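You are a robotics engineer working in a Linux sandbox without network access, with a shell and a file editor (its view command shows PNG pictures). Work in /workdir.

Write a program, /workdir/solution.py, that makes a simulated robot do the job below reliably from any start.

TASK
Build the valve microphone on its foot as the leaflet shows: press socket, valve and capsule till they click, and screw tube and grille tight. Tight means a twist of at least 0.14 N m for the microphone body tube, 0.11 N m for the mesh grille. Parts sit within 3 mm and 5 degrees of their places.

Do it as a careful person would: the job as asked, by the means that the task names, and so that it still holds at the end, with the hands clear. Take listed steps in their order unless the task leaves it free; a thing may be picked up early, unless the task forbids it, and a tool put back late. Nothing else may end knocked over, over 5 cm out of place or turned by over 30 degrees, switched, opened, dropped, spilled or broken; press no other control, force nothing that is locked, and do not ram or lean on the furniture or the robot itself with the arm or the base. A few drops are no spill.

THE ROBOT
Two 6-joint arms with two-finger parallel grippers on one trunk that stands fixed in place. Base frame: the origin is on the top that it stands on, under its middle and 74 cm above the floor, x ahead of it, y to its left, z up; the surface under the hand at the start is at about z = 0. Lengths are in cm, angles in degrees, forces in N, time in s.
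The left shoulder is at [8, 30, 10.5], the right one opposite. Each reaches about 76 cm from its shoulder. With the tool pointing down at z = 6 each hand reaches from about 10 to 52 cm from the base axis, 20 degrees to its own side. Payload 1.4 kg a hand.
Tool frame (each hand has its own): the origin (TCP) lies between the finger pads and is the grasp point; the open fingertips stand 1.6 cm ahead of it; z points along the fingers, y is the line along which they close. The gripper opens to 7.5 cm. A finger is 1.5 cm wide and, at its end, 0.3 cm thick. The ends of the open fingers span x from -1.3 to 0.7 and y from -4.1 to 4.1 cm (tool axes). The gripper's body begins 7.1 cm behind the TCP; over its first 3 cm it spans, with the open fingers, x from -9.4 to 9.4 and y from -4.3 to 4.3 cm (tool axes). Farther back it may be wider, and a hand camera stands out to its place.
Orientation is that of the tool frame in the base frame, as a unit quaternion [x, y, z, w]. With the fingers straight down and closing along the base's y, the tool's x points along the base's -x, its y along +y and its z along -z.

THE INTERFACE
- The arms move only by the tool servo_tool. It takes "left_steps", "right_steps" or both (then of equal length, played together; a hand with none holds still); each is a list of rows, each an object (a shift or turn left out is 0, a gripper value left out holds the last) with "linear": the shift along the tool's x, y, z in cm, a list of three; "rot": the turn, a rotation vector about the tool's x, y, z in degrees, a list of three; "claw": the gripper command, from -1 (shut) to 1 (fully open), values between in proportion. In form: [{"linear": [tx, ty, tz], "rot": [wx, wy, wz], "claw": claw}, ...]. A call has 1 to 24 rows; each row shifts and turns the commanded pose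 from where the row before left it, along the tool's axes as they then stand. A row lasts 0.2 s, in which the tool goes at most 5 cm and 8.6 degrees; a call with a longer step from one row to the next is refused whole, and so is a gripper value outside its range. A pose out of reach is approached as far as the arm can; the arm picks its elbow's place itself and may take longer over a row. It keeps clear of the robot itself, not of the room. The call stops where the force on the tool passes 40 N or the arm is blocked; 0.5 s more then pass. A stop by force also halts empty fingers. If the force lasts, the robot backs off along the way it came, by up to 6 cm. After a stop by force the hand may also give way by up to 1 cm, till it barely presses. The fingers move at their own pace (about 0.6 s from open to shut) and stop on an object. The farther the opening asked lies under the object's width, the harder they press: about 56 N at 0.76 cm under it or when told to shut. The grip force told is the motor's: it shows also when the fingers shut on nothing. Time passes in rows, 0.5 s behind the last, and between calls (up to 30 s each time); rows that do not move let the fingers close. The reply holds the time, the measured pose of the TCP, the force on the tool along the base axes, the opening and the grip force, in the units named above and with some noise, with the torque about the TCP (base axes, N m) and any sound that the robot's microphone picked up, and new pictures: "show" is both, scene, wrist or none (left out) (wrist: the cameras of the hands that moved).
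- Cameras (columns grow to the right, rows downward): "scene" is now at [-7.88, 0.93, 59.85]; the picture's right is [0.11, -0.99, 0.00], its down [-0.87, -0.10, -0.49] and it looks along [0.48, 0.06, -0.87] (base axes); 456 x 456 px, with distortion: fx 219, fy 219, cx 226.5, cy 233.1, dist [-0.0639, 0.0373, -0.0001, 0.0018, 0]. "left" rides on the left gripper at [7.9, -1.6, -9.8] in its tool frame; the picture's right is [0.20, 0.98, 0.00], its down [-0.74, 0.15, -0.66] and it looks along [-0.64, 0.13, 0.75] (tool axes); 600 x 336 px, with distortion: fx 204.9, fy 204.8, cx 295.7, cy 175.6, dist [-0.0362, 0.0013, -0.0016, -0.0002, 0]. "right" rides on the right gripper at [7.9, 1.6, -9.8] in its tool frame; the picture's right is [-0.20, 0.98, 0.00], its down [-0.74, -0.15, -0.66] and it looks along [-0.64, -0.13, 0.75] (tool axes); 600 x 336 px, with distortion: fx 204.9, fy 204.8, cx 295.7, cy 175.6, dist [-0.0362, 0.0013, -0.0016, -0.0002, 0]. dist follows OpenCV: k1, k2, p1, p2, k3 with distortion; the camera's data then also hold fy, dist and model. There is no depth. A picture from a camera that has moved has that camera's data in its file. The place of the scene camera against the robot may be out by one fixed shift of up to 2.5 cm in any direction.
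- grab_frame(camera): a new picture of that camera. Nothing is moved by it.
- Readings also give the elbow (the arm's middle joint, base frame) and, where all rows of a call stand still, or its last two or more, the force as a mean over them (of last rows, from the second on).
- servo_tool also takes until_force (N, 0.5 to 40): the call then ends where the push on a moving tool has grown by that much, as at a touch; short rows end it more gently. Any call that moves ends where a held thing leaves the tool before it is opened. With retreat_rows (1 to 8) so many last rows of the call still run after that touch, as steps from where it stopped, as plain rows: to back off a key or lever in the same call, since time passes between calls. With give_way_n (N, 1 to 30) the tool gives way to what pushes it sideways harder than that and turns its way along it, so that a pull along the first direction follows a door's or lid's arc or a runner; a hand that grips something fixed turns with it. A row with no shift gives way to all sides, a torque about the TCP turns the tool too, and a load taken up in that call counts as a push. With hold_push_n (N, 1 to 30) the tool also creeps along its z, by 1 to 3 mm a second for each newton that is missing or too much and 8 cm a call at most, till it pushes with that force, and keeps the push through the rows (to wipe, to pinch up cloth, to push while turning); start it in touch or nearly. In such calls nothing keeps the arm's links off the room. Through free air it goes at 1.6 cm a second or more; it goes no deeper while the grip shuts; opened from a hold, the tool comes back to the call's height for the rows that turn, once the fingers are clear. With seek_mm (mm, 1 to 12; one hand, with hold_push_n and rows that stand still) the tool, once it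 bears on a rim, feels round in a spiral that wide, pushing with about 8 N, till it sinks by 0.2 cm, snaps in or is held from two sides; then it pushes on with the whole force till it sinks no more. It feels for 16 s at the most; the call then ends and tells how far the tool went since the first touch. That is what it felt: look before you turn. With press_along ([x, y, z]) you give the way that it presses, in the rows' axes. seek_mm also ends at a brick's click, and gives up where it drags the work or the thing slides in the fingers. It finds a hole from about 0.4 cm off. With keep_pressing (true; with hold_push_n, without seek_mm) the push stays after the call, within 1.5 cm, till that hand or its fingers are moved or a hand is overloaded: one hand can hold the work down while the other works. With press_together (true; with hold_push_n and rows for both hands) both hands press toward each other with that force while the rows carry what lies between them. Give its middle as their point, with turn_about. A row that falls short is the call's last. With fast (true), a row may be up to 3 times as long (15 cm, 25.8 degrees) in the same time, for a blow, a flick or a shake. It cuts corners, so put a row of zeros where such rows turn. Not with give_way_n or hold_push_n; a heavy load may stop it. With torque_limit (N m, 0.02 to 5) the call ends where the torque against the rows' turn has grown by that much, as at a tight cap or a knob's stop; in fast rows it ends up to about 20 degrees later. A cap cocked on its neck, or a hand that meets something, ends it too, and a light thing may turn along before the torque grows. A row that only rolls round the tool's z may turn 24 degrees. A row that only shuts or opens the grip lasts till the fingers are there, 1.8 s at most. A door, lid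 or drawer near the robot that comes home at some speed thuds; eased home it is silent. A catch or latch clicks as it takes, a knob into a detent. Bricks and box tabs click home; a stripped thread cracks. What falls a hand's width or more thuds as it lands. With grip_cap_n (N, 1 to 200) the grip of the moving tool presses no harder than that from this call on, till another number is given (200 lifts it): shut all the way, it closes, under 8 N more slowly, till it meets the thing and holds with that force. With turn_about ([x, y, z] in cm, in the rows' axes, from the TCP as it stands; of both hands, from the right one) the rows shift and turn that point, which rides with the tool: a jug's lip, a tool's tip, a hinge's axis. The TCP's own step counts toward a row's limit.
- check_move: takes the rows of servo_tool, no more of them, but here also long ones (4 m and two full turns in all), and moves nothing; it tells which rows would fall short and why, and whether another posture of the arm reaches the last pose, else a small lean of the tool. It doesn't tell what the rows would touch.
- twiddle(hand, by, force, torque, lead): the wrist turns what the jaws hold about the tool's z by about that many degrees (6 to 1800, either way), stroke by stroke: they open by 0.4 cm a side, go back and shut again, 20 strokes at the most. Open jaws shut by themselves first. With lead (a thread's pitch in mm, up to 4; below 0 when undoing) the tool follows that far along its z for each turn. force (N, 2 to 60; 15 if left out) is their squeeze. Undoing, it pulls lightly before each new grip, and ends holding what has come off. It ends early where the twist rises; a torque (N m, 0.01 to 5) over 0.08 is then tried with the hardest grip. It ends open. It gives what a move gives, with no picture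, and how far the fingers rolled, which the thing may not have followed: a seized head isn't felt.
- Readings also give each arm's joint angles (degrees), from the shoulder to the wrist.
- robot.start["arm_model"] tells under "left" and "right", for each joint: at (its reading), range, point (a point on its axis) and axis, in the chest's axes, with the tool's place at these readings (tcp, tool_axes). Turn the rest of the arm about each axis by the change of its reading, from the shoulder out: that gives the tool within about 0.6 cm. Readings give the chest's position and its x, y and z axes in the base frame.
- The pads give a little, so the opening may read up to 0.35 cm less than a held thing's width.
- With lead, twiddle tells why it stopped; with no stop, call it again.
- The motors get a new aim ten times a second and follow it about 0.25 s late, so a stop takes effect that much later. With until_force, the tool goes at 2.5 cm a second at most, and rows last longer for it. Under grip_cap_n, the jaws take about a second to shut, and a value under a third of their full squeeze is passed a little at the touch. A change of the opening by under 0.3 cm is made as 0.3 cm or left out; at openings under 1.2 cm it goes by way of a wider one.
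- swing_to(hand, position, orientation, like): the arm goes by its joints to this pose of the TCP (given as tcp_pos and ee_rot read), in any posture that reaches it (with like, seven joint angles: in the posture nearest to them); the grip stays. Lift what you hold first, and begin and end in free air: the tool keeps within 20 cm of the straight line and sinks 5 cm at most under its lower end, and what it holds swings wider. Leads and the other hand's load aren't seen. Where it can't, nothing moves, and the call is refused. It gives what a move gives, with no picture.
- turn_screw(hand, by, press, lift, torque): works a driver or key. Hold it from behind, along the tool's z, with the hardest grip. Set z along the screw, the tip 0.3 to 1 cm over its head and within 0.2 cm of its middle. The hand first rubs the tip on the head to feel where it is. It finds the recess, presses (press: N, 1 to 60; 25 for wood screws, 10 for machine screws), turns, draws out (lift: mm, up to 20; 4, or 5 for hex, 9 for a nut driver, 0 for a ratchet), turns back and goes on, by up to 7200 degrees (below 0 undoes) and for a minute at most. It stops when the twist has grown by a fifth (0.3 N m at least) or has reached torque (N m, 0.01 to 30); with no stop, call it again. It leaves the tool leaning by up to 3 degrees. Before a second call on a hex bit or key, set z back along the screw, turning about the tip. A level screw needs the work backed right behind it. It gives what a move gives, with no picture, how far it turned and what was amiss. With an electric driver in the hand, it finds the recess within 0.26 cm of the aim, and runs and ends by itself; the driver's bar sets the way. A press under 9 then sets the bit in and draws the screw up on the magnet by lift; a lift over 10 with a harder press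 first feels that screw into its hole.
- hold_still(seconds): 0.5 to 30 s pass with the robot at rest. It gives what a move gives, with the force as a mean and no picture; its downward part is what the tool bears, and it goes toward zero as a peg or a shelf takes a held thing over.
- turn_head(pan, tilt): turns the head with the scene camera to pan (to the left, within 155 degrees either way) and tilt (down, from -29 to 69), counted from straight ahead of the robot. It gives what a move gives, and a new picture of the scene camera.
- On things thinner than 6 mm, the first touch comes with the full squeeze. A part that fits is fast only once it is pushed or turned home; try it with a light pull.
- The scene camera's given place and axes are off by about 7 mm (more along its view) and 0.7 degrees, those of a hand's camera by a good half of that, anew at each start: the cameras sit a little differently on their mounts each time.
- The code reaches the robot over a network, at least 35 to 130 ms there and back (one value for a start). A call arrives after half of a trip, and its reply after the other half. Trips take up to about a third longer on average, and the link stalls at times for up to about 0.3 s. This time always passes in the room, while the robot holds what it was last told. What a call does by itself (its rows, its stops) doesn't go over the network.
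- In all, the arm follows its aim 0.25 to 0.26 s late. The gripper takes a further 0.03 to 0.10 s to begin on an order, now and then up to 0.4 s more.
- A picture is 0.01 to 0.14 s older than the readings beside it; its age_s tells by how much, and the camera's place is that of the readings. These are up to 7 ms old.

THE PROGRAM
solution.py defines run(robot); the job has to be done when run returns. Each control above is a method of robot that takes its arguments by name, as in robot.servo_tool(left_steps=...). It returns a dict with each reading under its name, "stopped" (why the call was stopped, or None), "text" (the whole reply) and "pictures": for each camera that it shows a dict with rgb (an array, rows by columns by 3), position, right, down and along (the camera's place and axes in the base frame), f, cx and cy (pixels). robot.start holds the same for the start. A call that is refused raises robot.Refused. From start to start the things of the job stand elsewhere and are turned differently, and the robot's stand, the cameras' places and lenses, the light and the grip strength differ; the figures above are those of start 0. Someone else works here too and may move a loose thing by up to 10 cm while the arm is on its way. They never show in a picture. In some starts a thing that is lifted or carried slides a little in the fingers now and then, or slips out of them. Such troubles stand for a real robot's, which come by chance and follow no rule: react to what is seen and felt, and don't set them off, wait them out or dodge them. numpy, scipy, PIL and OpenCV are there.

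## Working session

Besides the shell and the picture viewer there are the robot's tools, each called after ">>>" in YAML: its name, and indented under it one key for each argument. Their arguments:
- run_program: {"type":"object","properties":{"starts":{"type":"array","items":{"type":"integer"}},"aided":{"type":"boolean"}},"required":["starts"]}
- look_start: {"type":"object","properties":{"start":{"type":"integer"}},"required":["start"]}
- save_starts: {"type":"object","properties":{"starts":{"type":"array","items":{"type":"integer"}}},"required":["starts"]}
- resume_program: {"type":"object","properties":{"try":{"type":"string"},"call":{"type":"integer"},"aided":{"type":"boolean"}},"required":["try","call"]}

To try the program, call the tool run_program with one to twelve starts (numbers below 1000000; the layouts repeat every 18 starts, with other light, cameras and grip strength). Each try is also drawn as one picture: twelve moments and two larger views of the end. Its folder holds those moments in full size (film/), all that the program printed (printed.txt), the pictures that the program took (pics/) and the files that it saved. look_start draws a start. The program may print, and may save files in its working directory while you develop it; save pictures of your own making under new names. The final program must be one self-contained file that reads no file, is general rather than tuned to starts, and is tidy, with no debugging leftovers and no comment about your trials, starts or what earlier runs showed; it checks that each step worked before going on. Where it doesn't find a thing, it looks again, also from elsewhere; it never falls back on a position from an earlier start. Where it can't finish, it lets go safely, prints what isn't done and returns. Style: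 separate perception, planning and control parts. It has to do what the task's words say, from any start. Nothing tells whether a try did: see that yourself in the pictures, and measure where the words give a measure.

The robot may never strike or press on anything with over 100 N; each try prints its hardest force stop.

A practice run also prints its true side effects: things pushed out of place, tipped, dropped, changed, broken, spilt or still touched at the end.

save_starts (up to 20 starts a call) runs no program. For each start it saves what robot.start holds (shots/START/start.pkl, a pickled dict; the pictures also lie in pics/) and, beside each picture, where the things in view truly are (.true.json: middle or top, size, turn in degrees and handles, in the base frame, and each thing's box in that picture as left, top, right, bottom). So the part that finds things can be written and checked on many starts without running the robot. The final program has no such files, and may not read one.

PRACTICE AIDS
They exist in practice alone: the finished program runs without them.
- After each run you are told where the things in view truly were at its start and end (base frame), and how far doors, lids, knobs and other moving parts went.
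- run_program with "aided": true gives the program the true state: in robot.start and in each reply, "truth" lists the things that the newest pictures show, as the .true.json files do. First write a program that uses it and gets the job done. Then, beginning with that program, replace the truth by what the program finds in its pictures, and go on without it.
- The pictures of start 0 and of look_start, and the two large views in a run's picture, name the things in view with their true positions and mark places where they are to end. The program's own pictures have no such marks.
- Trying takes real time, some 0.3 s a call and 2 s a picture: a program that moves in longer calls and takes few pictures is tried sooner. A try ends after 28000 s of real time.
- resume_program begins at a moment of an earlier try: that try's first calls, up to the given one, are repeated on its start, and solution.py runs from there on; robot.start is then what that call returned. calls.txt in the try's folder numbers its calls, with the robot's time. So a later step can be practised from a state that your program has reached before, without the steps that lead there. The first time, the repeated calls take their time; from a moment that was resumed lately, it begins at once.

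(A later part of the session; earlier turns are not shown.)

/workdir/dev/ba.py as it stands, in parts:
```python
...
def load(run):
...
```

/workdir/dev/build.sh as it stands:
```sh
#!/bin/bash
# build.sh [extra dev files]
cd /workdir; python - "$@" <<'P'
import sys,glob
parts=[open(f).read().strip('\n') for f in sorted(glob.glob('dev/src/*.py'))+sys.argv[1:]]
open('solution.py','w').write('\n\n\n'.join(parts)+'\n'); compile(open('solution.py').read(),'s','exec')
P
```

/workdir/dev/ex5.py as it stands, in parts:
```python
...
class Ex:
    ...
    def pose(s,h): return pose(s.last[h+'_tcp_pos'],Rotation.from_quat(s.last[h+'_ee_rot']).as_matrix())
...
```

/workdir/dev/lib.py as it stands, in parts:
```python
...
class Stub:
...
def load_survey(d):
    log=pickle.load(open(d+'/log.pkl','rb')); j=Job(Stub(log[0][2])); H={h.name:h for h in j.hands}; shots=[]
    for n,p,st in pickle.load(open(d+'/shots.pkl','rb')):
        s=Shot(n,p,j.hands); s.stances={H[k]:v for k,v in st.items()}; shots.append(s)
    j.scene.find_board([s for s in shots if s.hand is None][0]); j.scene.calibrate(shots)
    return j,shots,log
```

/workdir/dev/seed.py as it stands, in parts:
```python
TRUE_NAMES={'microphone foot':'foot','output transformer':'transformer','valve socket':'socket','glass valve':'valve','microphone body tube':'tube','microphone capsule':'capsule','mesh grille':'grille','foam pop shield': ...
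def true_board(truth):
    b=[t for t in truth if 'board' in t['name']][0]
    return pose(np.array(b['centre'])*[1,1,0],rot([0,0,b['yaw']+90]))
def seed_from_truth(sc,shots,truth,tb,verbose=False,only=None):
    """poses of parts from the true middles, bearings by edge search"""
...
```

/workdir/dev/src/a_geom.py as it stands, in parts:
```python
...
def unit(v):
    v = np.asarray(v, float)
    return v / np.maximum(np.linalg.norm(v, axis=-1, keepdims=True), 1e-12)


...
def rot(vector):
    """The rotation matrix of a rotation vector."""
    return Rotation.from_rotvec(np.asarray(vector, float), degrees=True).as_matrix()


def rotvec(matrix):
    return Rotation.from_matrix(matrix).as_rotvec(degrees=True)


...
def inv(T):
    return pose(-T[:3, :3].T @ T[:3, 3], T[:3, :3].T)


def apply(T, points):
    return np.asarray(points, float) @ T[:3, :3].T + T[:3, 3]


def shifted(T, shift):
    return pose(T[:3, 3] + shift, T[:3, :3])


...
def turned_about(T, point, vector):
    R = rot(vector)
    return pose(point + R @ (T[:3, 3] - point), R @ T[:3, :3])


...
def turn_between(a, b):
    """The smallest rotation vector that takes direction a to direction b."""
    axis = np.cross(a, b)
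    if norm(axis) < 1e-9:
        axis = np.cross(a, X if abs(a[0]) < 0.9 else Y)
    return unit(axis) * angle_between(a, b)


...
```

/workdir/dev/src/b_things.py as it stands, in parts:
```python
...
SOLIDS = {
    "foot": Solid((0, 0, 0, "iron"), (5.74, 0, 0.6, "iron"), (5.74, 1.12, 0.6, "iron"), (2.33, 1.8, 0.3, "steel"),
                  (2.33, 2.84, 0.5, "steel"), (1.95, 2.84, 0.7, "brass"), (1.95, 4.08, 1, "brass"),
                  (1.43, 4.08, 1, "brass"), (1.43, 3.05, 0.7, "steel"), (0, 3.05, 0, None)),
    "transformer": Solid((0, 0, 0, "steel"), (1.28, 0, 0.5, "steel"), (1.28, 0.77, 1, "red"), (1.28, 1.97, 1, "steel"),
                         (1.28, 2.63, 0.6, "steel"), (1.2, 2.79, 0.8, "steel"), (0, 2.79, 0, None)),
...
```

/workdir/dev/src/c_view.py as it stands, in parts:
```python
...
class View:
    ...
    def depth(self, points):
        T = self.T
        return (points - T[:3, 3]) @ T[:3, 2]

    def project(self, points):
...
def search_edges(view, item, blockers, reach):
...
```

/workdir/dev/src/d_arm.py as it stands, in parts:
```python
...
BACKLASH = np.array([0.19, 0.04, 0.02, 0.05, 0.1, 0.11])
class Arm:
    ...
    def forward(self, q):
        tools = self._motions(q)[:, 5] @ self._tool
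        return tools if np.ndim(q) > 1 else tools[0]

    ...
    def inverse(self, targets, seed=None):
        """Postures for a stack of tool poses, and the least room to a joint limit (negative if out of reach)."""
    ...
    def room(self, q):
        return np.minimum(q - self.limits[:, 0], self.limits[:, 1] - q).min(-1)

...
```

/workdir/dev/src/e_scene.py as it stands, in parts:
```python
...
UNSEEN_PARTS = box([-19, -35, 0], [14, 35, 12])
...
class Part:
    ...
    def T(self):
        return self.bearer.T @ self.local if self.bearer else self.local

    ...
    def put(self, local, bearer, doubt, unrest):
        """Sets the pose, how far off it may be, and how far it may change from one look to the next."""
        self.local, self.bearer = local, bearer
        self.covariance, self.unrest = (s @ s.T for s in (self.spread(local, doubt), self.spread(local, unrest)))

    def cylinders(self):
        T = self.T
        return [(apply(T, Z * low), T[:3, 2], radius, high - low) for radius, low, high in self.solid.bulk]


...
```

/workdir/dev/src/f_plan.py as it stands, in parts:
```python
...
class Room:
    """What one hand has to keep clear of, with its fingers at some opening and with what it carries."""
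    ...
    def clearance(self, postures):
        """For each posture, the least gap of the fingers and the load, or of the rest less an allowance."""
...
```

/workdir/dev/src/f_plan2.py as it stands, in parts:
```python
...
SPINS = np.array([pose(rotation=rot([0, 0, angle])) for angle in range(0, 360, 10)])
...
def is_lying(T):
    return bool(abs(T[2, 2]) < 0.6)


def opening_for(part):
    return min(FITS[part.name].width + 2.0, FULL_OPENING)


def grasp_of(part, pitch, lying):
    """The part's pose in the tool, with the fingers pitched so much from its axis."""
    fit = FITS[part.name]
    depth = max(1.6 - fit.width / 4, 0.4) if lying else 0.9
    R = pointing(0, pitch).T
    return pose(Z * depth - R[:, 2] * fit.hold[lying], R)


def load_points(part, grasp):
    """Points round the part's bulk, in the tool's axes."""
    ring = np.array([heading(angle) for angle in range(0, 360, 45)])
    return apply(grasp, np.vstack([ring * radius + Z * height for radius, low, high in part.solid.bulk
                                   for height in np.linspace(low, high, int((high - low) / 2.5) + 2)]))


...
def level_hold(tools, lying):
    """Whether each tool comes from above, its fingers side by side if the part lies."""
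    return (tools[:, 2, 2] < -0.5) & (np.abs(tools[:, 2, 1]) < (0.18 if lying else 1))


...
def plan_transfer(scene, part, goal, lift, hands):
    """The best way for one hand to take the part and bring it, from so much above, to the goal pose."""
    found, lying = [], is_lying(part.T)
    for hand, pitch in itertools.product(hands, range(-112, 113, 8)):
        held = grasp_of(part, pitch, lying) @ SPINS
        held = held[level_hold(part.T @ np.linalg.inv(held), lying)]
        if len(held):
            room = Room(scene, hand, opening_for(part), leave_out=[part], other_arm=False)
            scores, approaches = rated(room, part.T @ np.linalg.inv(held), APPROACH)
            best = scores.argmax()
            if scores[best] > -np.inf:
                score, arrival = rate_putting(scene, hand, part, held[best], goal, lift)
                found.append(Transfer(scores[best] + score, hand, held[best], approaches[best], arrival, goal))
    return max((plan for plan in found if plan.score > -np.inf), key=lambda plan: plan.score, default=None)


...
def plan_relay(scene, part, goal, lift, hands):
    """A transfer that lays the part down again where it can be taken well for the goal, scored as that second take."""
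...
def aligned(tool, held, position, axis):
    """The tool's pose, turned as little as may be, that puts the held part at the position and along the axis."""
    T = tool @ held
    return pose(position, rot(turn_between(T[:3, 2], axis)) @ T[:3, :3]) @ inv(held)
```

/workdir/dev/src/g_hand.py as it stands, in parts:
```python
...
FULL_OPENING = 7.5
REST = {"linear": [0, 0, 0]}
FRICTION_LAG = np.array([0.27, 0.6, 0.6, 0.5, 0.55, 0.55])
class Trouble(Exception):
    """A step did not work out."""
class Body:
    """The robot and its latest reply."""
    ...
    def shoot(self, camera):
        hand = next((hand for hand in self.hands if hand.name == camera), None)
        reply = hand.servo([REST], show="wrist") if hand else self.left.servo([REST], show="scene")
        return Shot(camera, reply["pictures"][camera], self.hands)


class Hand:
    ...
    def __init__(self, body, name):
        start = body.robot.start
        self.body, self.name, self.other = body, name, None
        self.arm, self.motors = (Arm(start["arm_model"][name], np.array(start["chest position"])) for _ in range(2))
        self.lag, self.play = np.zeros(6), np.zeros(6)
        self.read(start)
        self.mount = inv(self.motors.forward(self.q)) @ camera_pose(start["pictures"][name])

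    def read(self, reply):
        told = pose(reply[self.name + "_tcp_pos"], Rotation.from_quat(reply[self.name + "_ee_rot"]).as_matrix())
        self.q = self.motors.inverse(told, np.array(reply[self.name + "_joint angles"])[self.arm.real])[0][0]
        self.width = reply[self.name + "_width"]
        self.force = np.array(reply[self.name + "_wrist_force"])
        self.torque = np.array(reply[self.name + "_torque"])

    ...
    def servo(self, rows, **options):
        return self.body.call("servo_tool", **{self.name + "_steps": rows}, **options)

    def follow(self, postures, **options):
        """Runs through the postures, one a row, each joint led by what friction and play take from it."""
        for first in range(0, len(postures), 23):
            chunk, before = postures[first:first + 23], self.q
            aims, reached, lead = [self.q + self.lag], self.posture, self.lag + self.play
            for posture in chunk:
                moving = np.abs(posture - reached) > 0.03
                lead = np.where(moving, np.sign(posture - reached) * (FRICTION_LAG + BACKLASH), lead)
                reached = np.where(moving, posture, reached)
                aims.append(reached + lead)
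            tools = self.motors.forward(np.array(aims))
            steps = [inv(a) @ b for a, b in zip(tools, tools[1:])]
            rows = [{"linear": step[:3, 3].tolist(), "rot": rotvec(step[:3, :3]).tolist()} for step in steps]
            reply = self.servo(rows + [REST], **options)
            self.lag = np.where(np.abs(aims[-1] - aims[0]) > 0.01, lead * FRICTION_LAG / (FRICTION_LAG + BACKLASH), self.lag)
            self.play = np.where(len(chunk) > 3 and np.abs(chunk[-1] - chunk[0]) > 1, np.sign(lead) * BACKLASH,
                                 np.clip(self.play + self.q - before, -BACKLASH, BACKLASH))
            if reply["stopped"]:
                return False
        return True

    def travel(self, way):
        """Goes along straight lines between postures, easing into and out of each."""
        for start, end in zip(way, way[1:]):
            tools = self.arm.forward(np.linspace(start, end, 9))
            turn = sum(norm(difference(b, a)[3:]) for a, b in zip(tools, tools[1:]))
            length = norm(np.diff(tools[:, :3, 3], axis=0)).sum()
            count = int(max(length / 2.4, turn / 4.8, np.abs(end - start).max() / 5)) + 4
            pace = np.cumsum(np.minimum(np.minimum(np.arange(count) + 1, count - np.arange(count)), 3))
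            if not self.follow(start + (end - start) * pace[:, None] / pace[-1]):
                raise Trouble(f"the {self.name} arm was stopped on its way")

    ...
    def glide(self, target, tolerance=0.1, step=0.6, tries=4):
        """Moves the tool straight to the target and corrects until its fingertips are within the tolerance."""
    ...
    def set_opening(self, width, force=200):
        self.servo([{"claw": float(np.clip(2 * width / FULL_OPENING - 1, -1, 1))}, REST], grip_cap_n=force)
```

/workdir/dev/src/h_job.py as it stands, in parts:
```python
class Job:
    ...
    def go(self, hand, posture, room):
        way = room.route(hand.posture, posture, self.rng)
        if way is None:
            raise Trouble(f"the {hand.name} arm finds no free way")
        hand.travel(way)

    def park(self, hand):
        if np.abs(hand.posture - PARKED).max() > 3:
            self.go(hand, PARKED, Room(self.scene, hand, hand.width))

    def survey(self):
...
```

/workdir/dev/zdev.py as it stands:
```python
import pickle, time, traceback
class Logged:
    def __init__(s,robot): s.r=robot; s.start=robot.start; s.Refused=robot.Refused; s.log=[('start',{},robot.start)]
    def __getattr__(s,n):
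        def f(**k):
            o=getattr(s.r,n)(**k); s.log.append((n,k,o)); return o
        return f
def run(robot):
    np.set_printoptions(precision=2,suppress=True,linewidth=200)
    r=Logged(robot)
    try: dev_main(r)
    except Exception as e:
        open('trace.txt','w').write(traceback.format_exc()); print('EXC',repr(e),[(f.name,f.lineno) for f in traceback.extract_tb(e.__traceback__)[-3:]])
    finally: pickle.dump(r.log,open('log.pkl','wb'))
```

```bash
cd /workdir/dev; sed -i 's/range(-112, 113, 8)/range(-144, 145, 8)/' src/f_plan2.py; cat > t12.py <<'P'
from lib import *
for d in ('../runs/010_start1','../runs/010_start5'):
    j,shots,log=load_survey(d); tr={x['name']:x for l in log[::-1] for x in l[2].get('truth',[])}
    seed_from_truth(j.scene,shots,list(tr.values()),true_board(tr.values())); sc=j.scene; sc.fixtures.remove(UNSEEN_PARTS); p=sc.parts['valve']
    print(tr['microphone leaflet'],apply(inv(sc.board),p.middle))
    for hand in j.hands:
      for pitch in range(-144,145,8):
        held=grasp_of(p,pitch,True)@SPINS; tools=p.T@np.linalg.inv(held); tools=tools[level_hold(tools,True)]
        if not len(tools): continue
        q,sp=hand.arm.inverse(tools)
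        if sp.max()>0:
            q=q[sp>0]; room=Room(sc,hand,4,leave_out=[p],other_arm=False); a=room.clearance(q); f=sc.fixtures; sc.fixtures=[]; b=room.clearance(q); sc.fixtures=f; room.cylinders=room.cylinders[-1:]; c=room.clearance(q)
            print(hand.name,pitch,sp[sp>0].round(),a,'noleaf',b,'noparts',c)
P
python t12.py
```

```text
{'name': 'microphone leaflet', 'centre': [53.9, 7.9, 13.3], 'size': [42.0, 19.3, 26.5], 'yaw': -90.0, 'tilt': 0, 'foot_top_z': [0.0, 26.5]} [ 8.77 -1.89  2.16]
left -144 [17. 17. 18.] [-3.49 -3.17 -2.77] noleaf [-3.49 -3.17 -2.77] noparts [-2.4  -1.89 -2.39]
left -136 [16. 16. 16.] [-2.61 -2.26 -2.5 ] noleaf [-2.61 -2.26 -2.5 ] noparts [-0.98 -0.9  -0.99]
left -128 [15. 15. 15.] [-1.92 -1.99 -2.05] noleaf [-1.92 -1.99 -2.05] noparts [-0.13  0.36 -0.12]
left -120 [13. 13. 12.] [-1.38 -1.18 -0.97] noleaf [-1.38 -1.18 -0.97] noparts [-0.01  0.38 -0.01]
left -112 [11. 10. 10.] [-1.58 -1.1  -0.84] noleaf [-1.58 -1.1  -0.84] noparts [0.02 0.41 0.03]
left -104 [9. 8. 7.] [-1.48 -0.98 -0.69] noleaf [-1.48 -0.98 -0.69] noparts [0.07 0.46 0.07]
left -96 [7. 5. 4.] [-1.16 -0.88 -0.53] noleaf [-1.16 -0.88 -0.53] noparts [-0.4   0.46  0.12]
left -88 [4. 2. 0.] [-2.1  -1.33 -0.69] noleaf [-1.1  -0.76 -0.34] noparts [-2.1  -1.33 -0.69]
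left -80 [1.] [-3.71] noleaf [-1.02] noparts [-3.71]
left 64 [6.] [-9.08] noleaf [0.01] noparts [-9.08]
left 72 [ 1. 15.] [-7.61 -6.55] noleaf [0.34 0.05] noparts [-7.61 -6.55]
left 80 [10. 23.] [-5.11 -3.9 ] noleaf [0.2 0.1] noparts [-5.11 -3.9 ]
left 88 [ 1. 17. 31.] [-3.98 -2.97 -2.28] noleaf [-0.26  0.07  0.16] noparts [-3.98 -2.97 -2.28]
left 96 [ 8. 23. 38.] [-2.55 -1.76 -0.98] noleaf [-0.37 -0.05  0.1 ] noparts [-2.55 -1.76 -0.98]
left 104 [15. 29. 44.] [-1.32 -0.45 -0.01] noleaf [-0.79 -0.4  -0.01] noparts [-1.32 -0.45  0.02]
left 112 [20. 35. 42.] [-1.2  -0.76 -0.31] noleaf [-1.2  -0.76 -0.31] noparts [-0.05  0.34 -0.05]
left 120 [26. 40. 38.] [-1.3  -0.94 -0.5 ] noleaf [-1.3  -0.94 -0.5 ] noparts [-0.11  0.28 -0.1 ]
left 128 [31. 41. 33.] [-2.25 -1.91 -1.69] noleaf [-2.25 -1.91 -1.69] noparts [-0.15  0.24 -0.15]
left 136 [30. 33. 30.] [-2.94 -2.96 -3.21] noleaf [-2.94 -2.96 -3.21] noparts [-0.18  0.2  -0.17]
left 144 [23. 25. 27.] [-3.53 -3.6  -3.32] noleaf [-3.53 -3.6  -3.32] noparts [-2.08 -1.8  -1.52]
right 96 [13.] [-2.55] noleaf [-0.37] noparts [-2.55]
right 104 [32. 23. 13.] [-1.32 -0.45 -0.01] noleaf [-0.79 -0.4  -0.01] noparts [-1.32 -0.45  0.02]
right 112 [46. 39. 32.] [-1.2  -0.76 -0.31] noleaf [-1.2  -0.76 -0.31] noparts [-0.05  0.34 -0.05]
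right 120 [55. 53. 47.] [-1.3  -0.94 -0.5 ] noleaf [-1.3  -0.94 -0.5 ] noparts [-0.11  0.28 -0.1 ]
right 128 [44. 49. 51.] [-1.47 -1.11 -0.68] noleaf [-1.47 -1.11 -0.68] noparts [-0.15  0.24 -0.15]
right 136 [34. 38. 43.] [-1.94 -1.68 -1.9 ] noleaf [-1.94 -1.68 -1.9 ] noparts [-0.18  0.21 -0.17]
right 144 [25. 29. 33.] [-3.32 -3.59 -3.53] noleaf [-3.32 -3.59 -3.53] noparts [-1.52 -1.8  -2.07]
{'name': 'microphone leaflet', 'centre': [53.9, 7.9, 13.3], 'size': [42.0, 19.3, 26.5], 'yaw': -90.0, 'tilt': 0, 'foot_top_z': [0.0, 26.5]} [10.64 -9.89  2.19]
left 96 [ 2. 13. 20.] [-2.66 -3.46 -4.29] noleaf [-1.13 -0.28  0.13] noparts [-2.66 -3.46 -4.29]
left 104 [25. 31. 36.] [-2.14 -2.17 -3.08] noleaf [-2.14 -1.25 -0.26] noparts [-1.29 -2.17 -3.08]
left 112 [40. 46. 51.] [-2.07 -1.87 -1.79] noleaf [-2.07 -1.87 -0.63] noparts [-0.02 -0.81 -1.79]
left 120 [54. 53. 49.] [-2.56 -1.91 -0.67] noleaf [-2.56 -1.91 -0.67] noparts [-0.08  0.31 -0.46]
left 128 [46. 42. 38.] [-2.32 -1.74 -0.66] noleaf [-2.32 -1.74 -0.66] noparts [-0.12  0.27 -0.12]
left 136 [35. 32. 28.] [-2.23 -1.61 -0.62] noleaf [-2.23 -1.61 -0.62] noparts [-0.15  0.15 -0.14]
left 144 [25. 22. 19.] [-2.12 -1.85 -1.57] noleaf [-2.12 -1.85 -1.57] noparts [-2.12 -1.85 -1.57]
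right -144 [23. 23. 23.] [-2.61 -2.07 -2.43] noleaf [-2.61 -2.07 -2.43] noparts [-2.43 -1.92 -2.43]
right -136 [22. 22. 22.] [-2.05 -2.01 -2.54] noleaf [-2.05 -2.01 -2.54] noparts [-0.95 -0.93 -0.95]
right -128 [20. 20. 20.] [-2.01 -1.72 -0.86] noleaf [-2.01 -1.72 -0.86] noparts [-0.16  0.39 -0.16]
right -120 [18. 18. 18.] [-2.25 -1.5  -0.62] noleaf [-2.25 -1.5  -0.62] noparts [0.02 0.41 0.02]
right -112 [15. 16. 16.] [-2.6  -1.95 -0.67] noleaf [-2.6  -1.95 -0.67] noparts [0.05 0.44 0.05]
right -104 [12. 13. 14.] [-2.21 -1.88 -0.54] noleaf [-2.21 -1.88 -0.54] noparts [ 0.1   0.49 -0.27]
right -96 [ 9. 10. 11.] [-2.22 -1.77 -2.  ] noleaf [-2.22 -1.77 -0.57] noparts [-0.34 -1.1  -2.  ]
right -88 [6. 7. 5.] [-2.29 -2.87 -3.69] noleaf [-2.29 -1.6  -0.42] noparts [-2.19 -2.87 -3.69]
right -80 [2. 4.] [-3.99 -4.57] noleaf [-1.98 -1.27] noparts [-3.99 -4.57]
right 64 [7.] [-10.28] noleaf [0.04] noparts [-10.28]
right 72 [17.] [-7.73] noleaf [0.08] noparts [-7.73]
right 80 [25.  8.] [-5.15 -6.4 ] noleaf [0.13 0.52] noparts [-5.15 -6.4 ]
right 88 [32. 15.] [-3.95 -4.67] noleaf [0.12 0.58] noparts [-3.95 -4.67]
right 96 [38. 22.  2.] [-2.66 -3.46 -4.29] noleaf [-1.12 -0.28  0.13] noparts [-2.66 -3.46 -4.29]
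right 104 [43. 27.  9.] [-2.14 -2.17 -3.08] noleaf [-2.14 -1.25 -0.26] noparts [-1.29 -2.17 -3.08]
right 112 [48. 32. 15.] [-2.07 -1.87 -1.79] noleaf [-2.07 -1.87 -0.63] noparts [-0.02 -0.81 -1.79]
right 120 [47. 37. 20.] [-2.56 -1.91 -0.67] noleaf [-2.56 -1.91 -0.67] noparts [-0.08  0.31 -0.46]
right 128 [43. 41. 25.] [-2.32 -1.74 -0.66] noleaf [-2.32 -1.74 -0.66] noparts [-0.12  0.27 -0.12]
right 136 [35. 32. 29.] [-2.23 -1.65 -1.96] noleaf [-2.23 -1.65 -1.96] noparts [-0.14  0.15 -0.15]
right 144 [26. 24. 23.] [-3.37 -3.65 -3.47] noleaf [-3.37 -3.65 -3.47] noparts [-1.57 -1.85 -2.12]
```

```bash
cd /workdir/dev; python - <<'P'
s=open('src/g_hand.py').read()
a=s.index('    def follow(self'); b=s.index('    def travel(self')
s=s[:a]+'''    def send(self, aims, **options):
        """Sends the command through these joint angles, one set a row, and lets the arm settle."""
        tools = self.motors.forward(np.vstack([self.command, aims]))
        steps = [inv(a) @ b for a, b in zip(tools, tools[1:])]
        rows = [{"linear": step[:3, 3].tolist(), "rot": rotvec(step[:3, :3]).tolist()} for step in steps]
        before = self.q
        reply = self.servo(rows + [REST], **options)
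        self.command = aims[-1]
        self.play = np.clip(self.play + self.q - before, -BACKLASH, BACKLASH)
        return not reply["stopped"]

    def follow(self, postures, free=True):
        """Runs through the postures, each joint led by what friction and play take from it.

        In free air, what the arm still falls short by is added to later commands.
        """
        for first in range(0, len(postures), 23):
            chunk, aims, reached, lead = postures[first:first + 23], [], self.posture, self.lag + self.play
            for posture in chunk:
                moving = np.abs(posture - reached) > 0.02
                lead = np.where(moving, np.sign(posture - reached) * (FRICTION_LAG + BACKLASH), lead)
                self.lag = np.where(moving, np.sign(lead) * FRICTION_LAG, self.lag)
                reached = np.where(moving, posture, reached)
                aims.append(reached + lead + self.sag)
            arrived = self.send(aims)
            self.play = np.where(np.abs(chunk[-1] - chunk[0]) > 1, np.sign(self.lag) * BACKLASH, self.play)
            if free or not arrived:
                self.sag = self.command - self.q - self.lag
            if not arrived:
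                return False
        return True

'''+s[b:]
s=s.replace('''        self.lag, self.play = np.zeros(6), np.zeros(6)
        self.read(start)
''','''        self.read(start)
        self.command, self.lag, self.play, self.sag = self.q, np.zeros(6), np.zeros(6), np.zeros(6)
''')
s+='''
    def shut(self, force):
        self.servo([{"claw": -1}] + [REST] * 3, grip_cap_n=force)
'''
open('src/g_hand.py','w').write(s)
s=open('src/h_job.py').read()
s+='''
    def look(self, hand, *needed):
        missing = self.scene.look(self.body.shoot(hand.name))
        for part in needed:
            if part in missing:
                raise Trouble(f"the {part.name} is not where it was")

    def room(self, hand):
        held = [part for part in self.scene.parts.values() if part.bearer is hand]
        return Room(self.scene, hand, hand.width, load_points(held[0], held[0].local) if held else None)

    def take(self, part, plan):
        hand, fit = plan.hand, FITS[part.name]
        self.park(hand.other)
        hand.set_opening(opening_for(part))
        self.go(hand, plan.approach, self.room(hand))
        for height in (APPROACH, 1.5, 0):
            self.look(hand, part)
            hand.glide(shifted(part.T @ inv(plan.grasp), Z * height), 0.1 + 0.04 * height)
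        self.look(hand, part)
        hand.shut(fit.grip)
        held = inv(hand.T) @ part.T
        contact = apply(held, Z * fit.hold[is_lying(part.T)])
        held = shifted(turned_about(held, contact, turn_between(held[:3, 2], held[:3, 2] * [1, 0, 1])), -Y * contact[1])
        part.put(held, hand, [0.15, 0.03, 0.15, 0.5, 3, 0.5], [0.05, 0.01, 0.05, 0.1, 0.7, 0.1])
        hand.glide(shifted(hand.T, Z * APPROACH), 0.5)
        self.look(hand, part)

    def hover(self, hand, part, place, height, tolerance):
        hand.glide(aligned(hand.T, part.local, place[:3, 3] + Z * height, place[:3, 2]), tolerance)

    def let_go(self, hand, part):
        hand.set_opening(min(hand.width + 1.4, FULL_OPENING))

    def back_off(self, hand):
        T = hand.T
        hand.glide(shifted(T, APPROACH * unit(Z * 0.3 - T[:3, 2])), 0.8)

    def lay_down(self, part, plan):
        hand = plan.hand
        self.go(hand, plan.arrival, self.room(hand))
        for height in (1.2, 0.05):
            self.look(hand, part)
            self.hover(hand, part, plan.goal, height, 0.12)
        self.let_go(hand, part)
        lying = is_lying(plan.goal)
        part.put(plan.goal, None, [0.3, 0.3, 0.03, 0.3, 0.3, 3 * lying], [0.1, 0.1, 0, 0, 0, lying])
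        self.back_off(hand)
'''
open('src/h_job.py','w').write(s)
P
cat >> zdev.py <<'P'
import io, json, os
class _P(pickle.Pickler):
    def persistent_id(s,o):
        if isinstance(o,Logged): return ('robot',)
        if isinstance(o,type) and globals().get(o.__name__) is o: return ('g',o.__name__)
        if isinstance(o,Solid):
            for k,v in SOLIDS.items():
                if v is o: return ('solid',k)
        if isinstance(o,Convex):
            for k,v in globals().items():
                if v is o: return ('g',k)
def checkpoint(r,tag,state):
    n=len(r.log)-1+getattr(r,'__dict__').get('base',0)
    _P(open(f'ck_{n}.pkl','wb')).dump(state); open('ck.txt','a').write(f'{tag} {n}\n')
def restore(r,path):
    class U(pickle.Unpickler):
        def persistent_load(s,p): return r if p[0]=='robot' else SOLIDS[p[1]] if p[0]=='solid' else globals()[p[1]]
    r.base=int(path.split('ck_')[1][:-4]); return U(open(path,'rb')).load()
def extra_text(reply):
    return ' / '.join(l for l in reply['text'].split('\n') if not l.startswith(('left','right','time','chest','head')))
def draw(j,name,centre=None,r=7,n=400):
    view,items,sup=j.scene.last; u=view.project(centre); rr=r*view.focal[0]/max(view.depth(centre),3); k=n/2/rr; M=np.array([[k,0,n/2-k*u[0]],[0,k,n/2-k*u[1]]])
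    im=cv2.warpAffine((255*(view.rgb[...,::-1]/255.)**.75).astype(np.uint8),M,(n,n),flags=cv2.INTER_CUBIC)
    for p,it in items.items():
        s=search_edges(view,it,view.blockers+list(items.values()),1)
        if s:
            for w in s.pixels@M[:,:2].T+M[:,2]:
                if np.abs(w).max()<1e4: im[int(round(w[1])) if 0<=round(w[1])<n else 0,int(round(w[0])) if 0<=round(w[0])<n else 0]=(0,255,0)
    im=im[::-1,::-1].copy() if view.size[0]==600 else im
    cv2.putText(im,name,(2,12),0,.45,(0,255,255),1); os.makedirs('d',exist_ok=True); cv2.imwrite(f'd/{len(os.listdir("d")):03d}.png',im)
P
cat > x_1.py <<'P'
class DJob(Job):
    def look(self,hand,*needed):
        try: Job.look(self,hand,*needed)
        finally:
            v,items,sup=self.scene.last; p=needed[0]
            draw(self,p.name+' '+('%.2f'%sup[items[p]][0] if p in items else 'missing'),p.middle,max(5,p.solid.length*.8))
def start_job(r):
    j=DJob(r); shots=j.survey(); tr={x['name']:x for l in r.log[::-1] for x in l[2].get('truth',[])}
    j.tb=true_board(tr.values()); seed_from_truth(j.scene,shots,list(tr.values()),j.tb); j.scene.fixtures.remove(UNSEEN_PARTS); return j
def true_of(j,name):
    for l in j.body.robot.log[::-1]:
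        for t in l[2].get('truth',[]):
            if TRUE_NAMES.get(t['name'])==name: return t
def fetch(j,name):
    sc=j.scene; p=sc.parts[name]; f=FITS[name]; foot=sc.parts['foot']
    a=(sc,p,foot.T@pose(Z*f.seat),f.above+1.2-f.seat,j.hands); pl=plan_transfer(*a)
    if pl is None or pl.score<-2.5:
        rl=plan_relay(*a); j.take(p,rl); j.lay_down(p,rl); j.look(rl.hand,p); pl=plan_transfer(*a)
    j.take(p,pl); h=pl.hand; print(name,h.name,'width',h.width,'held',p.local[:3,3],p.local[:3,2],'planned',pl.grasp[:3,3],pl.grasp[:3,2])
    j.go(h,pl.arrival,j.room(h))
    for z in (1.2,0.35,0.35):
        j.look(h,p,foot); rel=inv(foot.T)@p.T; n=len(j.body.robot.log); j.hover(h,p,foot.T,f.above+z,0.04); rel2=inv(foot.T)@p.T
        print('  seen',p.T[:3,3]-foot.T[:3,3],p.T[:3,2],'->',p.T[:3,3]-foot.T[:3,3] if 0 else rel2[:3,3],'was',rel[:3,3],len(j.body.robot.log)-n)
    return h,p
def probe(j,h,p,total,step=0.2,look_every=0):
    foot=j.scene.parts['foot']; T0=aligned(h.T,p.local,apply(foot.T,Z*(inv(foot.T)@p.T)[2,3]),Z); f0=h.force
    for k in range(1,int(total/step)+1):
        h.follow(h.arm.inverse(shifted(T0,-Z*step*k),h.posture)[0],free=False)
        print('   cmd %.2f'%(step*k),'moved',h.T[:3,3]-T0[:3,3],'F',(h.force-f0).round(1),'w',h.width,extra_text(j.body.reply))
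def dev_main(r):
    j=start_job(r); checkpoint(r,'survey',j); foot=j.scene.parts['foot']
    h,p=fetch(j,'transformer'); checkpoint(r,'hover',j)
    probe(j,h,p,2.4); j.look(h,p,foot); print('rel',(inv(foot.T)@p.T)[:3,3],true_of(j,'transformer'))
    h.glide(h.T,tries=1); j.let_go(h,p); p.put(pose(Z*3.05),foot,[.1,.1,.3,2,2,0],np.zeros(6)); j.back_off(h); j.look(h,p,foot); print('rel',p.local[:3,3],true_of(j,'transformer'))
    checkpoint(r,'transformer',j)
    h,p=fetch(j,'socket'); checkpoint(r,'hover',j)
    probe(j,h,p,4.0,0.25); j.look(h,p,foot); print('rel',(inv(foot.T)@p.T)[:3,3],true_of(j,'socket'))
P
cd ..; dev/build.sh dev/zdev.py dev/seed.py dev/x_1.py
```

```text
(no output)
```

>>> run_program:
  starts: [9]
  aided: true

```text
start 9: the program ran to its end; ended at 189 s after 118 calls; force stops 0; side effects: vm socket is still touched; picture: runs/011_start9/film.png
truly, at the start (base frame, cm): microphone foot middle [29.6, 10.0, 3.2], turned 68.0 degrees; output transformer middle [29.0, 25.4, 2.5], turned -82.0 degrees; foam pop shield middle [15.4, -15.3, 2.8], turned -39.0 degrees; valve socket middle [40.7, 27.4, 2.0], turned 83.0 degrees; glass valve middle [25.8, 20.9, 3.7], turned -90.0 degrees; microphone body tube middle [32.5, -4.6, 3.5], turned 100.0 degrees; microphone capsule middle [19.7, -5.6, 2.2], turned 28.0 degrees; mesh grille middle [35.9, -18.8, 3.5], turned 28.0 degrees; microphone leaflet middle [53.9, 7.9, 13.3], turned -90.0 degrees; microphone kit board middle [30.8, 7.9, 0.8], turned -90.0 degrees; yellow kids t-shirt middle [31.2, 52.7, 2.7], its own corners (two of the hem, then the upper outer ends) [[24.3, 54.2, 0.1], [37.8, 63.7, 0.7], [38.8, 50.0, 0.2], [31.0, 51.4, 0.1]], the middle of its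 top edge [37.4, 49.9, 0.6], 20% lying open; stickers stock case middle [73.5, -20.0, 4.0], turned 0.0 degrees
truly, at the end (base frame, cm): microphone foot middle [29.6, 10.0, 3.2], turned 68.0 degrees; output transformer middle [29.6, 10.0, 5.7], turned -114.0 degrees; foam pop shield middle [15.4, -15.3, 2.8], turned -39.0 degrees; valve socket middle [29.6, 10.0, 7.2], turned 132.0 degrees; glass valve middle [25.8, 20.9, 3.7], turned -90.0 degrees; microphone body tube middle [33.5, -4.5, 3.5], turned 7.0 degrees; microphone capsule middle [19.7, -5.6, 2.2], turned 28.0 degrees; mesh grille middle [35.9, -18.8, 3.5], turned 28.0 degrees; microphone kit board middle [30.8, 7.9, 0.8], turned -90.0 degrees; microphone leaflet middle [53.9, 7.9, 13.3], turned -90.0 degrees; yellow kids t-shirt middle [31.2, 52.7, 2.7], its own corners (two of the hem, then the upper outer ends) [[24.3, 54.2, 0.1], [37.8, 63.7, 0.7], [38.8, 50.0, 0.2], [31.0, 51.4, 0.1]], the middle of its top edge [37.4, 49.9, 0.6], 20% lying open
moved [ 0.16 -0.09 -0.27] F [-3.3  3.  -0.3] w 2.48 
   cmd 0.60 moved [ 0.1  -0.09 -0.53] F [-1.2  3.1  0.1] w 2.48 
   cmd 0.80 moved [ 0.1  -0.06 -0.65] F [-3.6  4.4 -0.5] w 2.48 
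   cmd 1.00 moved [ 0.08 -0.14 -0.87] F [-2.5  2.8  0.7] w 2.48 
   cmd 1.20 moved [ 0.1  -0.14 -1.03] F [-1.3  3.1  0.5] w 2.48 
   cmd 1.40 moved [ 0.09 -0.11 -1.26] F [-1.4  3.   0.4] w 2.48 
   cmd 1.60 moved [ 0.09 -0.12 -1.27] F [-0.8  2.   4.8] w 2.48 
   cmd 1.80 moved [ 0.1  -0.12 -1.3 ] F [-2.   0.3  5. ] w 2.48 
   cmd 2.00 moved [ 0.11 -0.12 -1.29] F [-0.6  0.4  6.5] w 2.48 
   cmd 2.20 moved [ 0.13 -0.12 -1.3 ] F [0.3 0.  8.7] w 2.48 
rel [ 0.09 -0.06  3.08] {'name': 'output transformer', 'centre': [29.6, 10.0, 5.7], 'size': [2.6, 2.6, 2.8], 'yaw': -113.0, 'tilt': 1, 'foot_top_z': [4.3, 7.1]}
rel [ 0.05 -0.03  3.19] {'name': 'output transformer', 'centre': [29.6, 10.0, 5.7], 'size': [2.6, 2.6, 2.8], 'yaw': -113.0, 'tilt': 0, 'foot_top_z': [4.3, 7.1]}
socket left width 3.38 held [0.05 0.01 2.19] [-0.  0. -1.] planned [0.   0.   2.05] [ 0.  0. -1.]
  seen [-0.04 -0.01  7.13] [0. 0. 1.] -> [-0.04 -0.01  7.13] was [0.03 0.03 6.91] 4
  seen [0.05 0.05 6.23] [-0. -0.  1.] -> [0.05 0.05 6.23] was [-0.02 -0.03  7.17] 4
  seen [ 0.02 -0.    6.1 ] [0. 0. 1.] -> [ 0.02 -0.    6.1 ] was [0.02 0.06 6.2 ] 4
   cmd 0.25 moved [-0.    0.03 -0.16] F [0.9 1.3 1.7] w 3.38 
   cmd 0.50 moved [ 0.01  0.05 -0.23] F [ 0.7 -0.5  3.5] w 3.38 
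   cmd 0.75 moved [-0.01  0.   -0.26] F [0.4 1.6 3.8] w 3.38 
   cmd 1.00 moved [-0.02  0.02 -0.35] F [0.1 0.4 6.5] w 3.38 
   cmd 1.25 moved [-0.02  0.03 -0.4 ] F [ 0.9 -0.2  8.1] w 3.38 
   cmd 1.50 moved [-0.03  0.04 -0.49] F [1.2 1.6 7.8] w 3.38 
   cmd 1.75 moved [-0.04  0.03 -0.55] F [-0.6  1.   9.4] w 3.38 
   cmd 2.00 moved [-0.06  0.08 -0.58] F [-1.3  1.6 10.7] w 3.38 
   cmd 2.25 moved [-0.05  0.08 -0.63] F [ 0.6  0.3 12.1] w 3.38 
   cmd 2.50 moved [-0.05  0.07 -0.68] F [-1.2  2.  12.6] w 3.38 
   cmd 2.75 moved [-0.08  0.06 -0.92] F [-1.9  2.3 11.1] w 3.38 heard: snap
   cmd 3.00 moved [-0.06  0.05 -0.95] F [ 0.3  1.9 14.3] w 3.38 
   cmd 3.25 moved [-0.07  0.04 -1.01] F [ 0.2  2.5 15.6] w 3.38 
   cmd 3.50 moved [-0.09  0.07 -1.02] F [-0.6  1.4 16.3] w 3.38 
   cmd 3.75 moved [-0.1   0.08 -1.04] F [-0.9  2.2 17.3] w 3.38 
   cmd 4.00 moved [-0.1   0.08 -1.07] F [-0.2  2.2 19.6] w 3.38 
rel [-0.06  0.05  5.29] {'name': 'valve socket', 'centre': [29.6, 10.0, 7.2], 'size': [3.5, 3.5, 1.8], 'yaw': 132.0, 'tilt': 1, 'foot_top_z': [6.3, 8.1]}
```

```bash
cd /workdir/dev; cat > dm.py <<'P'
import sys,glob,cv2,numpy as np
fs=sorted(glob.glob(sys.argv[1]+'/d/*.png')); print(len(fs))
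sel=eval(sys.argv[2]) if len(sys.argv)>2 else range(len(fs)); n=int(sys.argv[3]) if len(sys.argv)>3 else 300; cols=1200//n
ims=[]
for k in sel:
    i=cv2.resize(cv2.imread(fs[k]),(n,n),interpolation=cv2.INTER_AREA); cv2.putText(i,str(k%len(fs)),(n-28,12),0,.45,(0,255,255),1); ims.append(i)
M=np.zeros(((len(ims)+cols-1)//cols*n,min(cols,len(ims))*n,3),np.uint8)
for k,i in enumerate(ims): M[k//cols*n:k//cols*n+n,k%cols*n:k%cols*n+n]=i
cv2.imwrite('/tmp/a.png',M)
P
python dm.py ../runs/011_start9 '[2,4,7,9,13,18]' 400; cat ../runs/011_start9/ck.txt; head -8 ../runs/011_start9/printed.txt; grep -n "" ../runs/011_start9/calls.txt | sed -n '20,50p' | cut -c1-110
```

```text
19
survey 21
hover 52
transformer 68
hover 101
transformer left width 2.48 held [-0.02  0.01  2.95] [-0.01  0.   -1.  ] planned [0.   0.   3.05] [ 0.  0. -1.]
  seen [-0.04  0.14  5.37] [ 0. -0.  1.] -> [-0.04  0.14  5.37] was [ 0.05 -0.23  5.77] 4
  seen [-0.05  0.12  4.4 ] [ 0. -0.  1.] -> [-0.05  0.12  4.4 ] was [-0.02  0.09  5.31] 4
  seen [-0.15  0.03  4.34] [ 0.01 -0.    1.  ] -> [-0.15  0.03  4.34] was [-0.01  0.09  4.46] 4
   cmd 0.20 moved [ 0.05 -0.07 -0.2 ] F [-3.1  2.  -0.6] w 2.48 
   cmd 0.40 moved [ 0.16 -0.09 -0.27] F [-3.3  3.  -0.3] w 2.48 
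   cmd 0.60 moved [ 0.1  -0.09 -0.53] F [-1.2  3.1  0.1] w 2.48 
   cmd 0.80 moved [ 0.1  -0.06 -0.65] F [-3.6  4.4 -0.5] w 2.48 
20:20 63.5 s servo_tool
21:21 64.3 s servo_tool
22:22 68.7 s servo_tool
23:23 72.3 s servo_tool
24:24 73.0 s servo_tool
25:25 74.2 s servo_tool
26:26 75.0 s servo_tool
27:27 77.0 s servo_tool
28:28 78.0 s servo_tool
29:29 78.7 s servo_tool
30:30 80.3 s servo_tool
31:31 81.3 s servo_tool
32:32 82.1 s servo_tool
33:33 84.6 s servo_tool
34:34 87.0 s servo_tool
35:35 87.8 s servo_tool
36:36 90.6 s servo_tool
37:37 93.4 s servo_tool
38:38 94.2 s servo_tool
39:39 95.4 s servo_tool
40:40 96.4 s servo_tool
41:41 97.4 s servo_tool
42:42 98.4 s servo_tool
43:43 99.2 s servo_tool
44:44 100.5 s servo_tool
45:45 101.5 s servo_tool
46:46 102.5 s servo_tool
47:47 103.5 s servo_tool
48:48 104.3 s servo_tool
49:49 105.5 s servo_tool
50:50 106.5 s servo_tool
```

View /tmp/a.png

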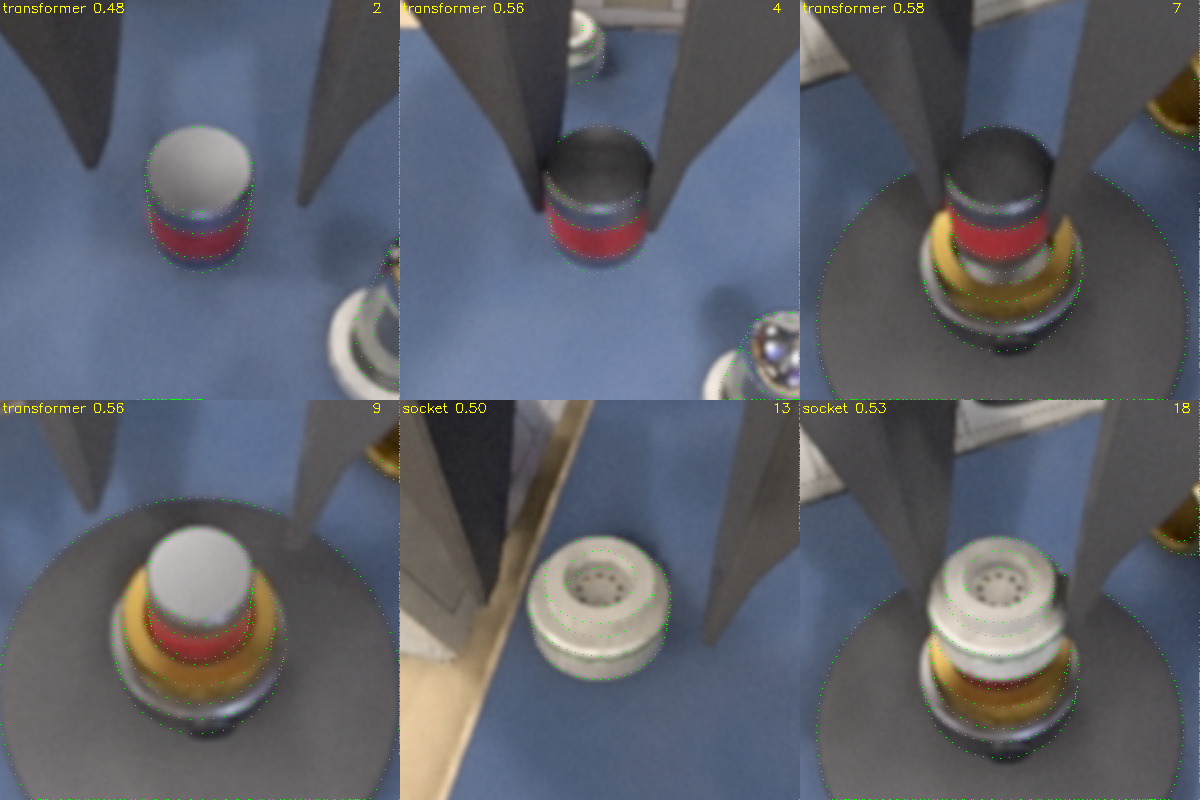

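```bash
cd /workdir/dev; cat > k4.py <<'P'
from lib import *
log=pickle.load(open(sys.argv[1]+'/log.pkl','rb')); hn=sys.argv[2]; b=Body(Stub(log[0][2])); h=getattr(b,hn); C=h.motors.forward(h.q); c=h.q.copy()
for i,(n,k,o) in enumerate(log[1:],1):
    q0,c0=h.q,c
    for r in k.get(hn+'_steps',[]): C=C@pose(r.get('linear',[0,0,0]),rot(r.get('rot',[0,0,0]))); c=h.motors.inverse(C,c)[0][0]
    h.read(o)
    if int(sys.argv[3])<=i<=int(sys.argv[4]): print(i,len(k.get(hn+'_steps',[])),'dc',np.array2string((c-c0).clip(-9,9),formatter={'float':'{:5.2f}'.format}),'dq',np.array2string((h.q-q0).clip(-9,9),formatter={'float':'{:5.2f}'.format}),'lag',np.array2string(c-h.q,formatter={'float':'{:5.2f}'.format}))
P
python k4.py ../runs/011_start9 left 22 60
```

```text
22 2 dc [-0.00  0.00 -0.00  0.00 -0.00 -0.00] dq [-0.05  0.10 -0.10  0.14 -0.07  0.08] lag [ 0.07 -0.82  0.65  0.27 -0.12 -0.06]
23 15 dc [ 9.00  9.00  9.00 -9.00 -1.25  4.01] dq [ 9.00  9.00  9.00 -9.00 -1.19  3.39] lag [ 0.50  0.64  0.86 -0.80 -0.17  0.55]
24 1 dc [ 0.00  0.00 -0.00  0.00  0.00  0.00] dq [ 0.03 -0.10  0.11 -0.12  0.01  0.03] lag [ 0.47  0.74  0.76 -0.67 -0.18  0.52]
25 2 dc [ 0.17  0.35 -1.27 -0.59  1.44 -1.74] dq [ 0.23  0.56 -0.14 -0.43  0.80 -0.59] lag [ 0.41  0.53 -0.37 -0.83  0.45 -0.63]
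26 1 dc [-0.00 -0.00  0.00 -0.00 -0.00 -0.00] dq [-0.02 -0.09  0.07 -0.10  0.01 -0.02] lag [ 0.42  0.62 -0.44 -0.74  0.44 -0.61]
27 6 dc [-0.02  1.44  6.67 -7.02 -1.75  1.37] dq [ 0.02  1.55  5.35 -6.92 -1.15  0.27] lag [ 0.39  0.52  0.87 -0.84 -0.16  0.49]
28 2 dc [-0.95  0.00  0.04  0.00  1.79  0.03] dq [-0.32 -0.00  0.14 -0.16  0.80  0.01] lag [-0.24  0.52  0.77 -0.68  0.82  0.51]
29 1 dc [ 0.00 -0.00  0.00 -0.00  0.00  0.00] dq [-0.02  0.00  0.02 -0.02 -0.00 -0.02] lag [-0.22  0.51  0.75 -0.66  0.82  0.53]
30 4 dc [-0.10  0.95  2.41 -3.37 -1.37 -1.38] dq [-0.07  0.82  2.31 -3.14 -0.24 -0.53] lag [-0.25  0.65  0.86 -0.88 -0.31 -0.32]
31 2 dc [-0.00  0.13  0.09 -0.20 -0.03  1.57] dq [ 0.04  0.07  0.10 -0.17  0.01  0.73] lag [-0.29  0.71  0.85 -0.91 -0.35  0.52]
32 1 dc [ 0.00 -0.00  0.00 -0.00  0.00  0.00] dq [ 0.01 -0.02  0.02 -0.00  0.00  0.12] lag [-0.30  0.73  0.83 -0.91 -0.35  0.40]
33 4 dc [ 0.00 -0.00  0.00 -0.00  0.00  0.00] dq [ 0.12  0.33  0.03 -0.25 -0.01  0.00] lag [-0.42  0.39  0.80 -0.66 -0.34  0.40]
34 9 dc [ 0.04 -3.55 -9.00  9.00 -0.01 -1.24] dq [-0.14 -2.01 -7.53  9.00 -0.07 -0.26] lag [-0.23 -1.15 -0.80  0.61 -0.28 -0.58]
35 1 dc [-0.00  0.00 -0.00  0.00 -0.00 -0.00] dq [ 0.01 -0.05  0.02  0.02  0.00  0.01] lag [-0.24 -1.10 -0.83  0.59 -0.28 -0.59]
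36 10 dc [ 9.00  1.26 -9.00  2.97  5.16  6.98] dq [ 9.00 -0.04 -9.00  3.06  4.08  5.80] lag [ 0.50  0.20 -1.13  0.50  0.80  0.59]
37 11 dc [ 9.00  9.00  2.00  2.27 -5.66 -7.27] dq [ 9.00  9.00  0.53  2.34 -4.40 -6.21] lag [ 0.19  0.78  0.34  0.43 -0.46 -0.46]
38 1 dc [-0.00  0.00 -0.00  0.00 -0.00 -0.00] dq [ 0.02  0.00  0.02 -0.02 -0.00 -0.13] lag [ 0.17  0.77  0.32  0.45 -0.46 -0.33]
39 2 dc [-1.19 -1.39  1.27 -2.05 -0.12 -0.42] dq [-0.62 -0.03  0.97 -1.00 -0.24 -0.47] lag [-0.40 -0.58  0.62 -0.60 -0.34 -0.28]
40 2 dc [-0.04 -0.16  0.28 -0.03  1.42  1.50] dq [ 0.01  0.03  0.19 -0.13  0.59  0.62] lag [-0.45 -0.77  0.71 -0.50  0.49  0.60]
41 2 dc [-0.06 -0.19  0.09  1.20 -1.57 -1.53] dq [-0.02 -0.15  0.37  0.04 -0.60 -0.37] lag [-0.49 -0.82  0.42  0.67 -0.47 -0.55]
42 2 dc [-0.04 -0.04 -1.53  0.16  1.44 -0.06] dq [-0.13  0.06 -0.48  0.59  0.42 -0.14] lag [-0.40 -0.92 -0.63  0.24  0.54 -0.48]
43 1 dc [-0.00  0.00 -0.00  0.00 -0.00 -0.00] dq [ 0.04  0.05 -0.09  0.08  0.11  0.04] lag [-0.44 -0.97 -0.54  0.17  0.44 -0.51]
44 3 dc [ 0.99  1.40  2.93 -3.16 -1.35  1.39] dq [ 0.44  0.05  1.28 -1.95 -0.61  0.20] lag [ 0.11  0.37  1.11 -1.04 -0.30  0.67]
45 2 dc [-0.95  0.09  0.54 -0.28  1.55  0.05] dq [-0.43  0.01  0.74 -0.53  0.53  0.17] lag [-0.41  0.45  0.91 -0.79  0.72  0.54]
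46 2 dc [ 0.00  0.08 -1.44  1.35 -1.37 -1.45] dq [ 0.02  0.00 -0.05  0.18 -0.30 -0.34] lag [-0.43  0.53 -0.48  0.37 -0.35 -0.57]
47 2 dc [-0.00  0.08 -0.19  0.17  1.33 -0.00] dq [-0.11  0.10 -0.07  0.27  0.12 -0.26] lag [-0.32  0.51 -0.60  0.27  0.86 -0.31]
48 1 dc [ 0.00 -0.00  0.00 -0.00  0.00  0.00] dq [-0.01  0.01 -0.04  0.03 -0.00 -0.01] lag [-0.31  0.50 -0.56  0.24  0.86 -0.30]
49 2 dc [ 1.01  0.17 -0.22  0.03 -0.00  1.41] dq [ 0.38  0.13 -0.15  0.01  0.01  0.28] lag [ 0.32  0.54 -0.63  0.26  0.85  0.84]
50 2 dc [ 0.10  0.03 -0.03 -0.00 -0.00  0.05] dq [ 0.02  0.07 -0.12  0.04  0.00  0.02] lag [ 0.40  0.49 -0.54  0.22  0.85  0.87]
51 2 dc [ 0.08 -1.33  1.33 -1.13  0.00  0.03] dq [ 0.12 -0.06 -0.04 -0.15  0.35  0.58] lag [ 0.37 -0.78  0.82 -0.76  0.49  0.32]
52 2 dc [-0.95 -0.07  0.16  1.12 -1.59 -1.87] dq [-0.36 -0.05  0.44  0.10 -0.70 -0.93] lag [-0.22 -0.80  0.54  0.26 -0.40 -0.62]
53 2 dc [-0.00  1.35  0.32 -1.77  1.51 -0.00] dq [-0.02  0.01  0.37 -1.02  0.24 -0.38] lag [-0.21  0.54  0.49 -0.49  0.87 -0.24]
54 2 dc [-0.02  0.06  0.38 -0.44 -0.00  1.33] dq [-0.03 -0.05  0.16 -0.40  0.24  0.55] lag [-0.20  0.65  0.71 -0.53  0.63  0.53]
55 2 dc [ 0.92  0.07  0.38 -0.44 -1.30  0.00] dq [ 0.34  0.12  0.55 -0.55 -0.28  0.24] lag [ 0.38  0.59  0.53 -0.41 -0.39  0.29]
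56 2 dc [ 0.00  0.07  0.37 -0.44 -0.01 -1.32] dq [ 0.04  0.22  0.03  0.02  0.01 -0.58] lag [ 0.34  0.44  0.88 -0.87 -0.41 -0.45]
57 2 dc [ 0.00  0.07  0.37 -0.44  0.01  1.32] dq [-0.04 -0.04  0.47 -0.66 -0.27  0.22] lag [ 0.38  0.55  0.78 -0.65 -0.12  0.65]
58 2 dc [ 0.00  0.07  0.36 -0.44  1.30  0.00] dq [ 0.04  0.07  0.34 -0.43  0.26  0.04] lag [ 0.34  0.56  0.80 -0.66  0.92  0.62]
59 2 dc [ 0.00  0.08  0.36 -0.44 -0.00  0.00] dq [ 0.03 -0.03  0.51 -0.55  0.15  0.25] lag [ 0.32  0.67  0.65 -0.54  0.76  0.38]
60 2 dc [-0.00  0.08  0.36 -0.44 -0.00 -1.32] dq [ 0.08  0.05 -0.04  0.03  0.11 -0.14] lag [ 0.24  0.71  1.04 -1.02  0.66 -0.79]
```

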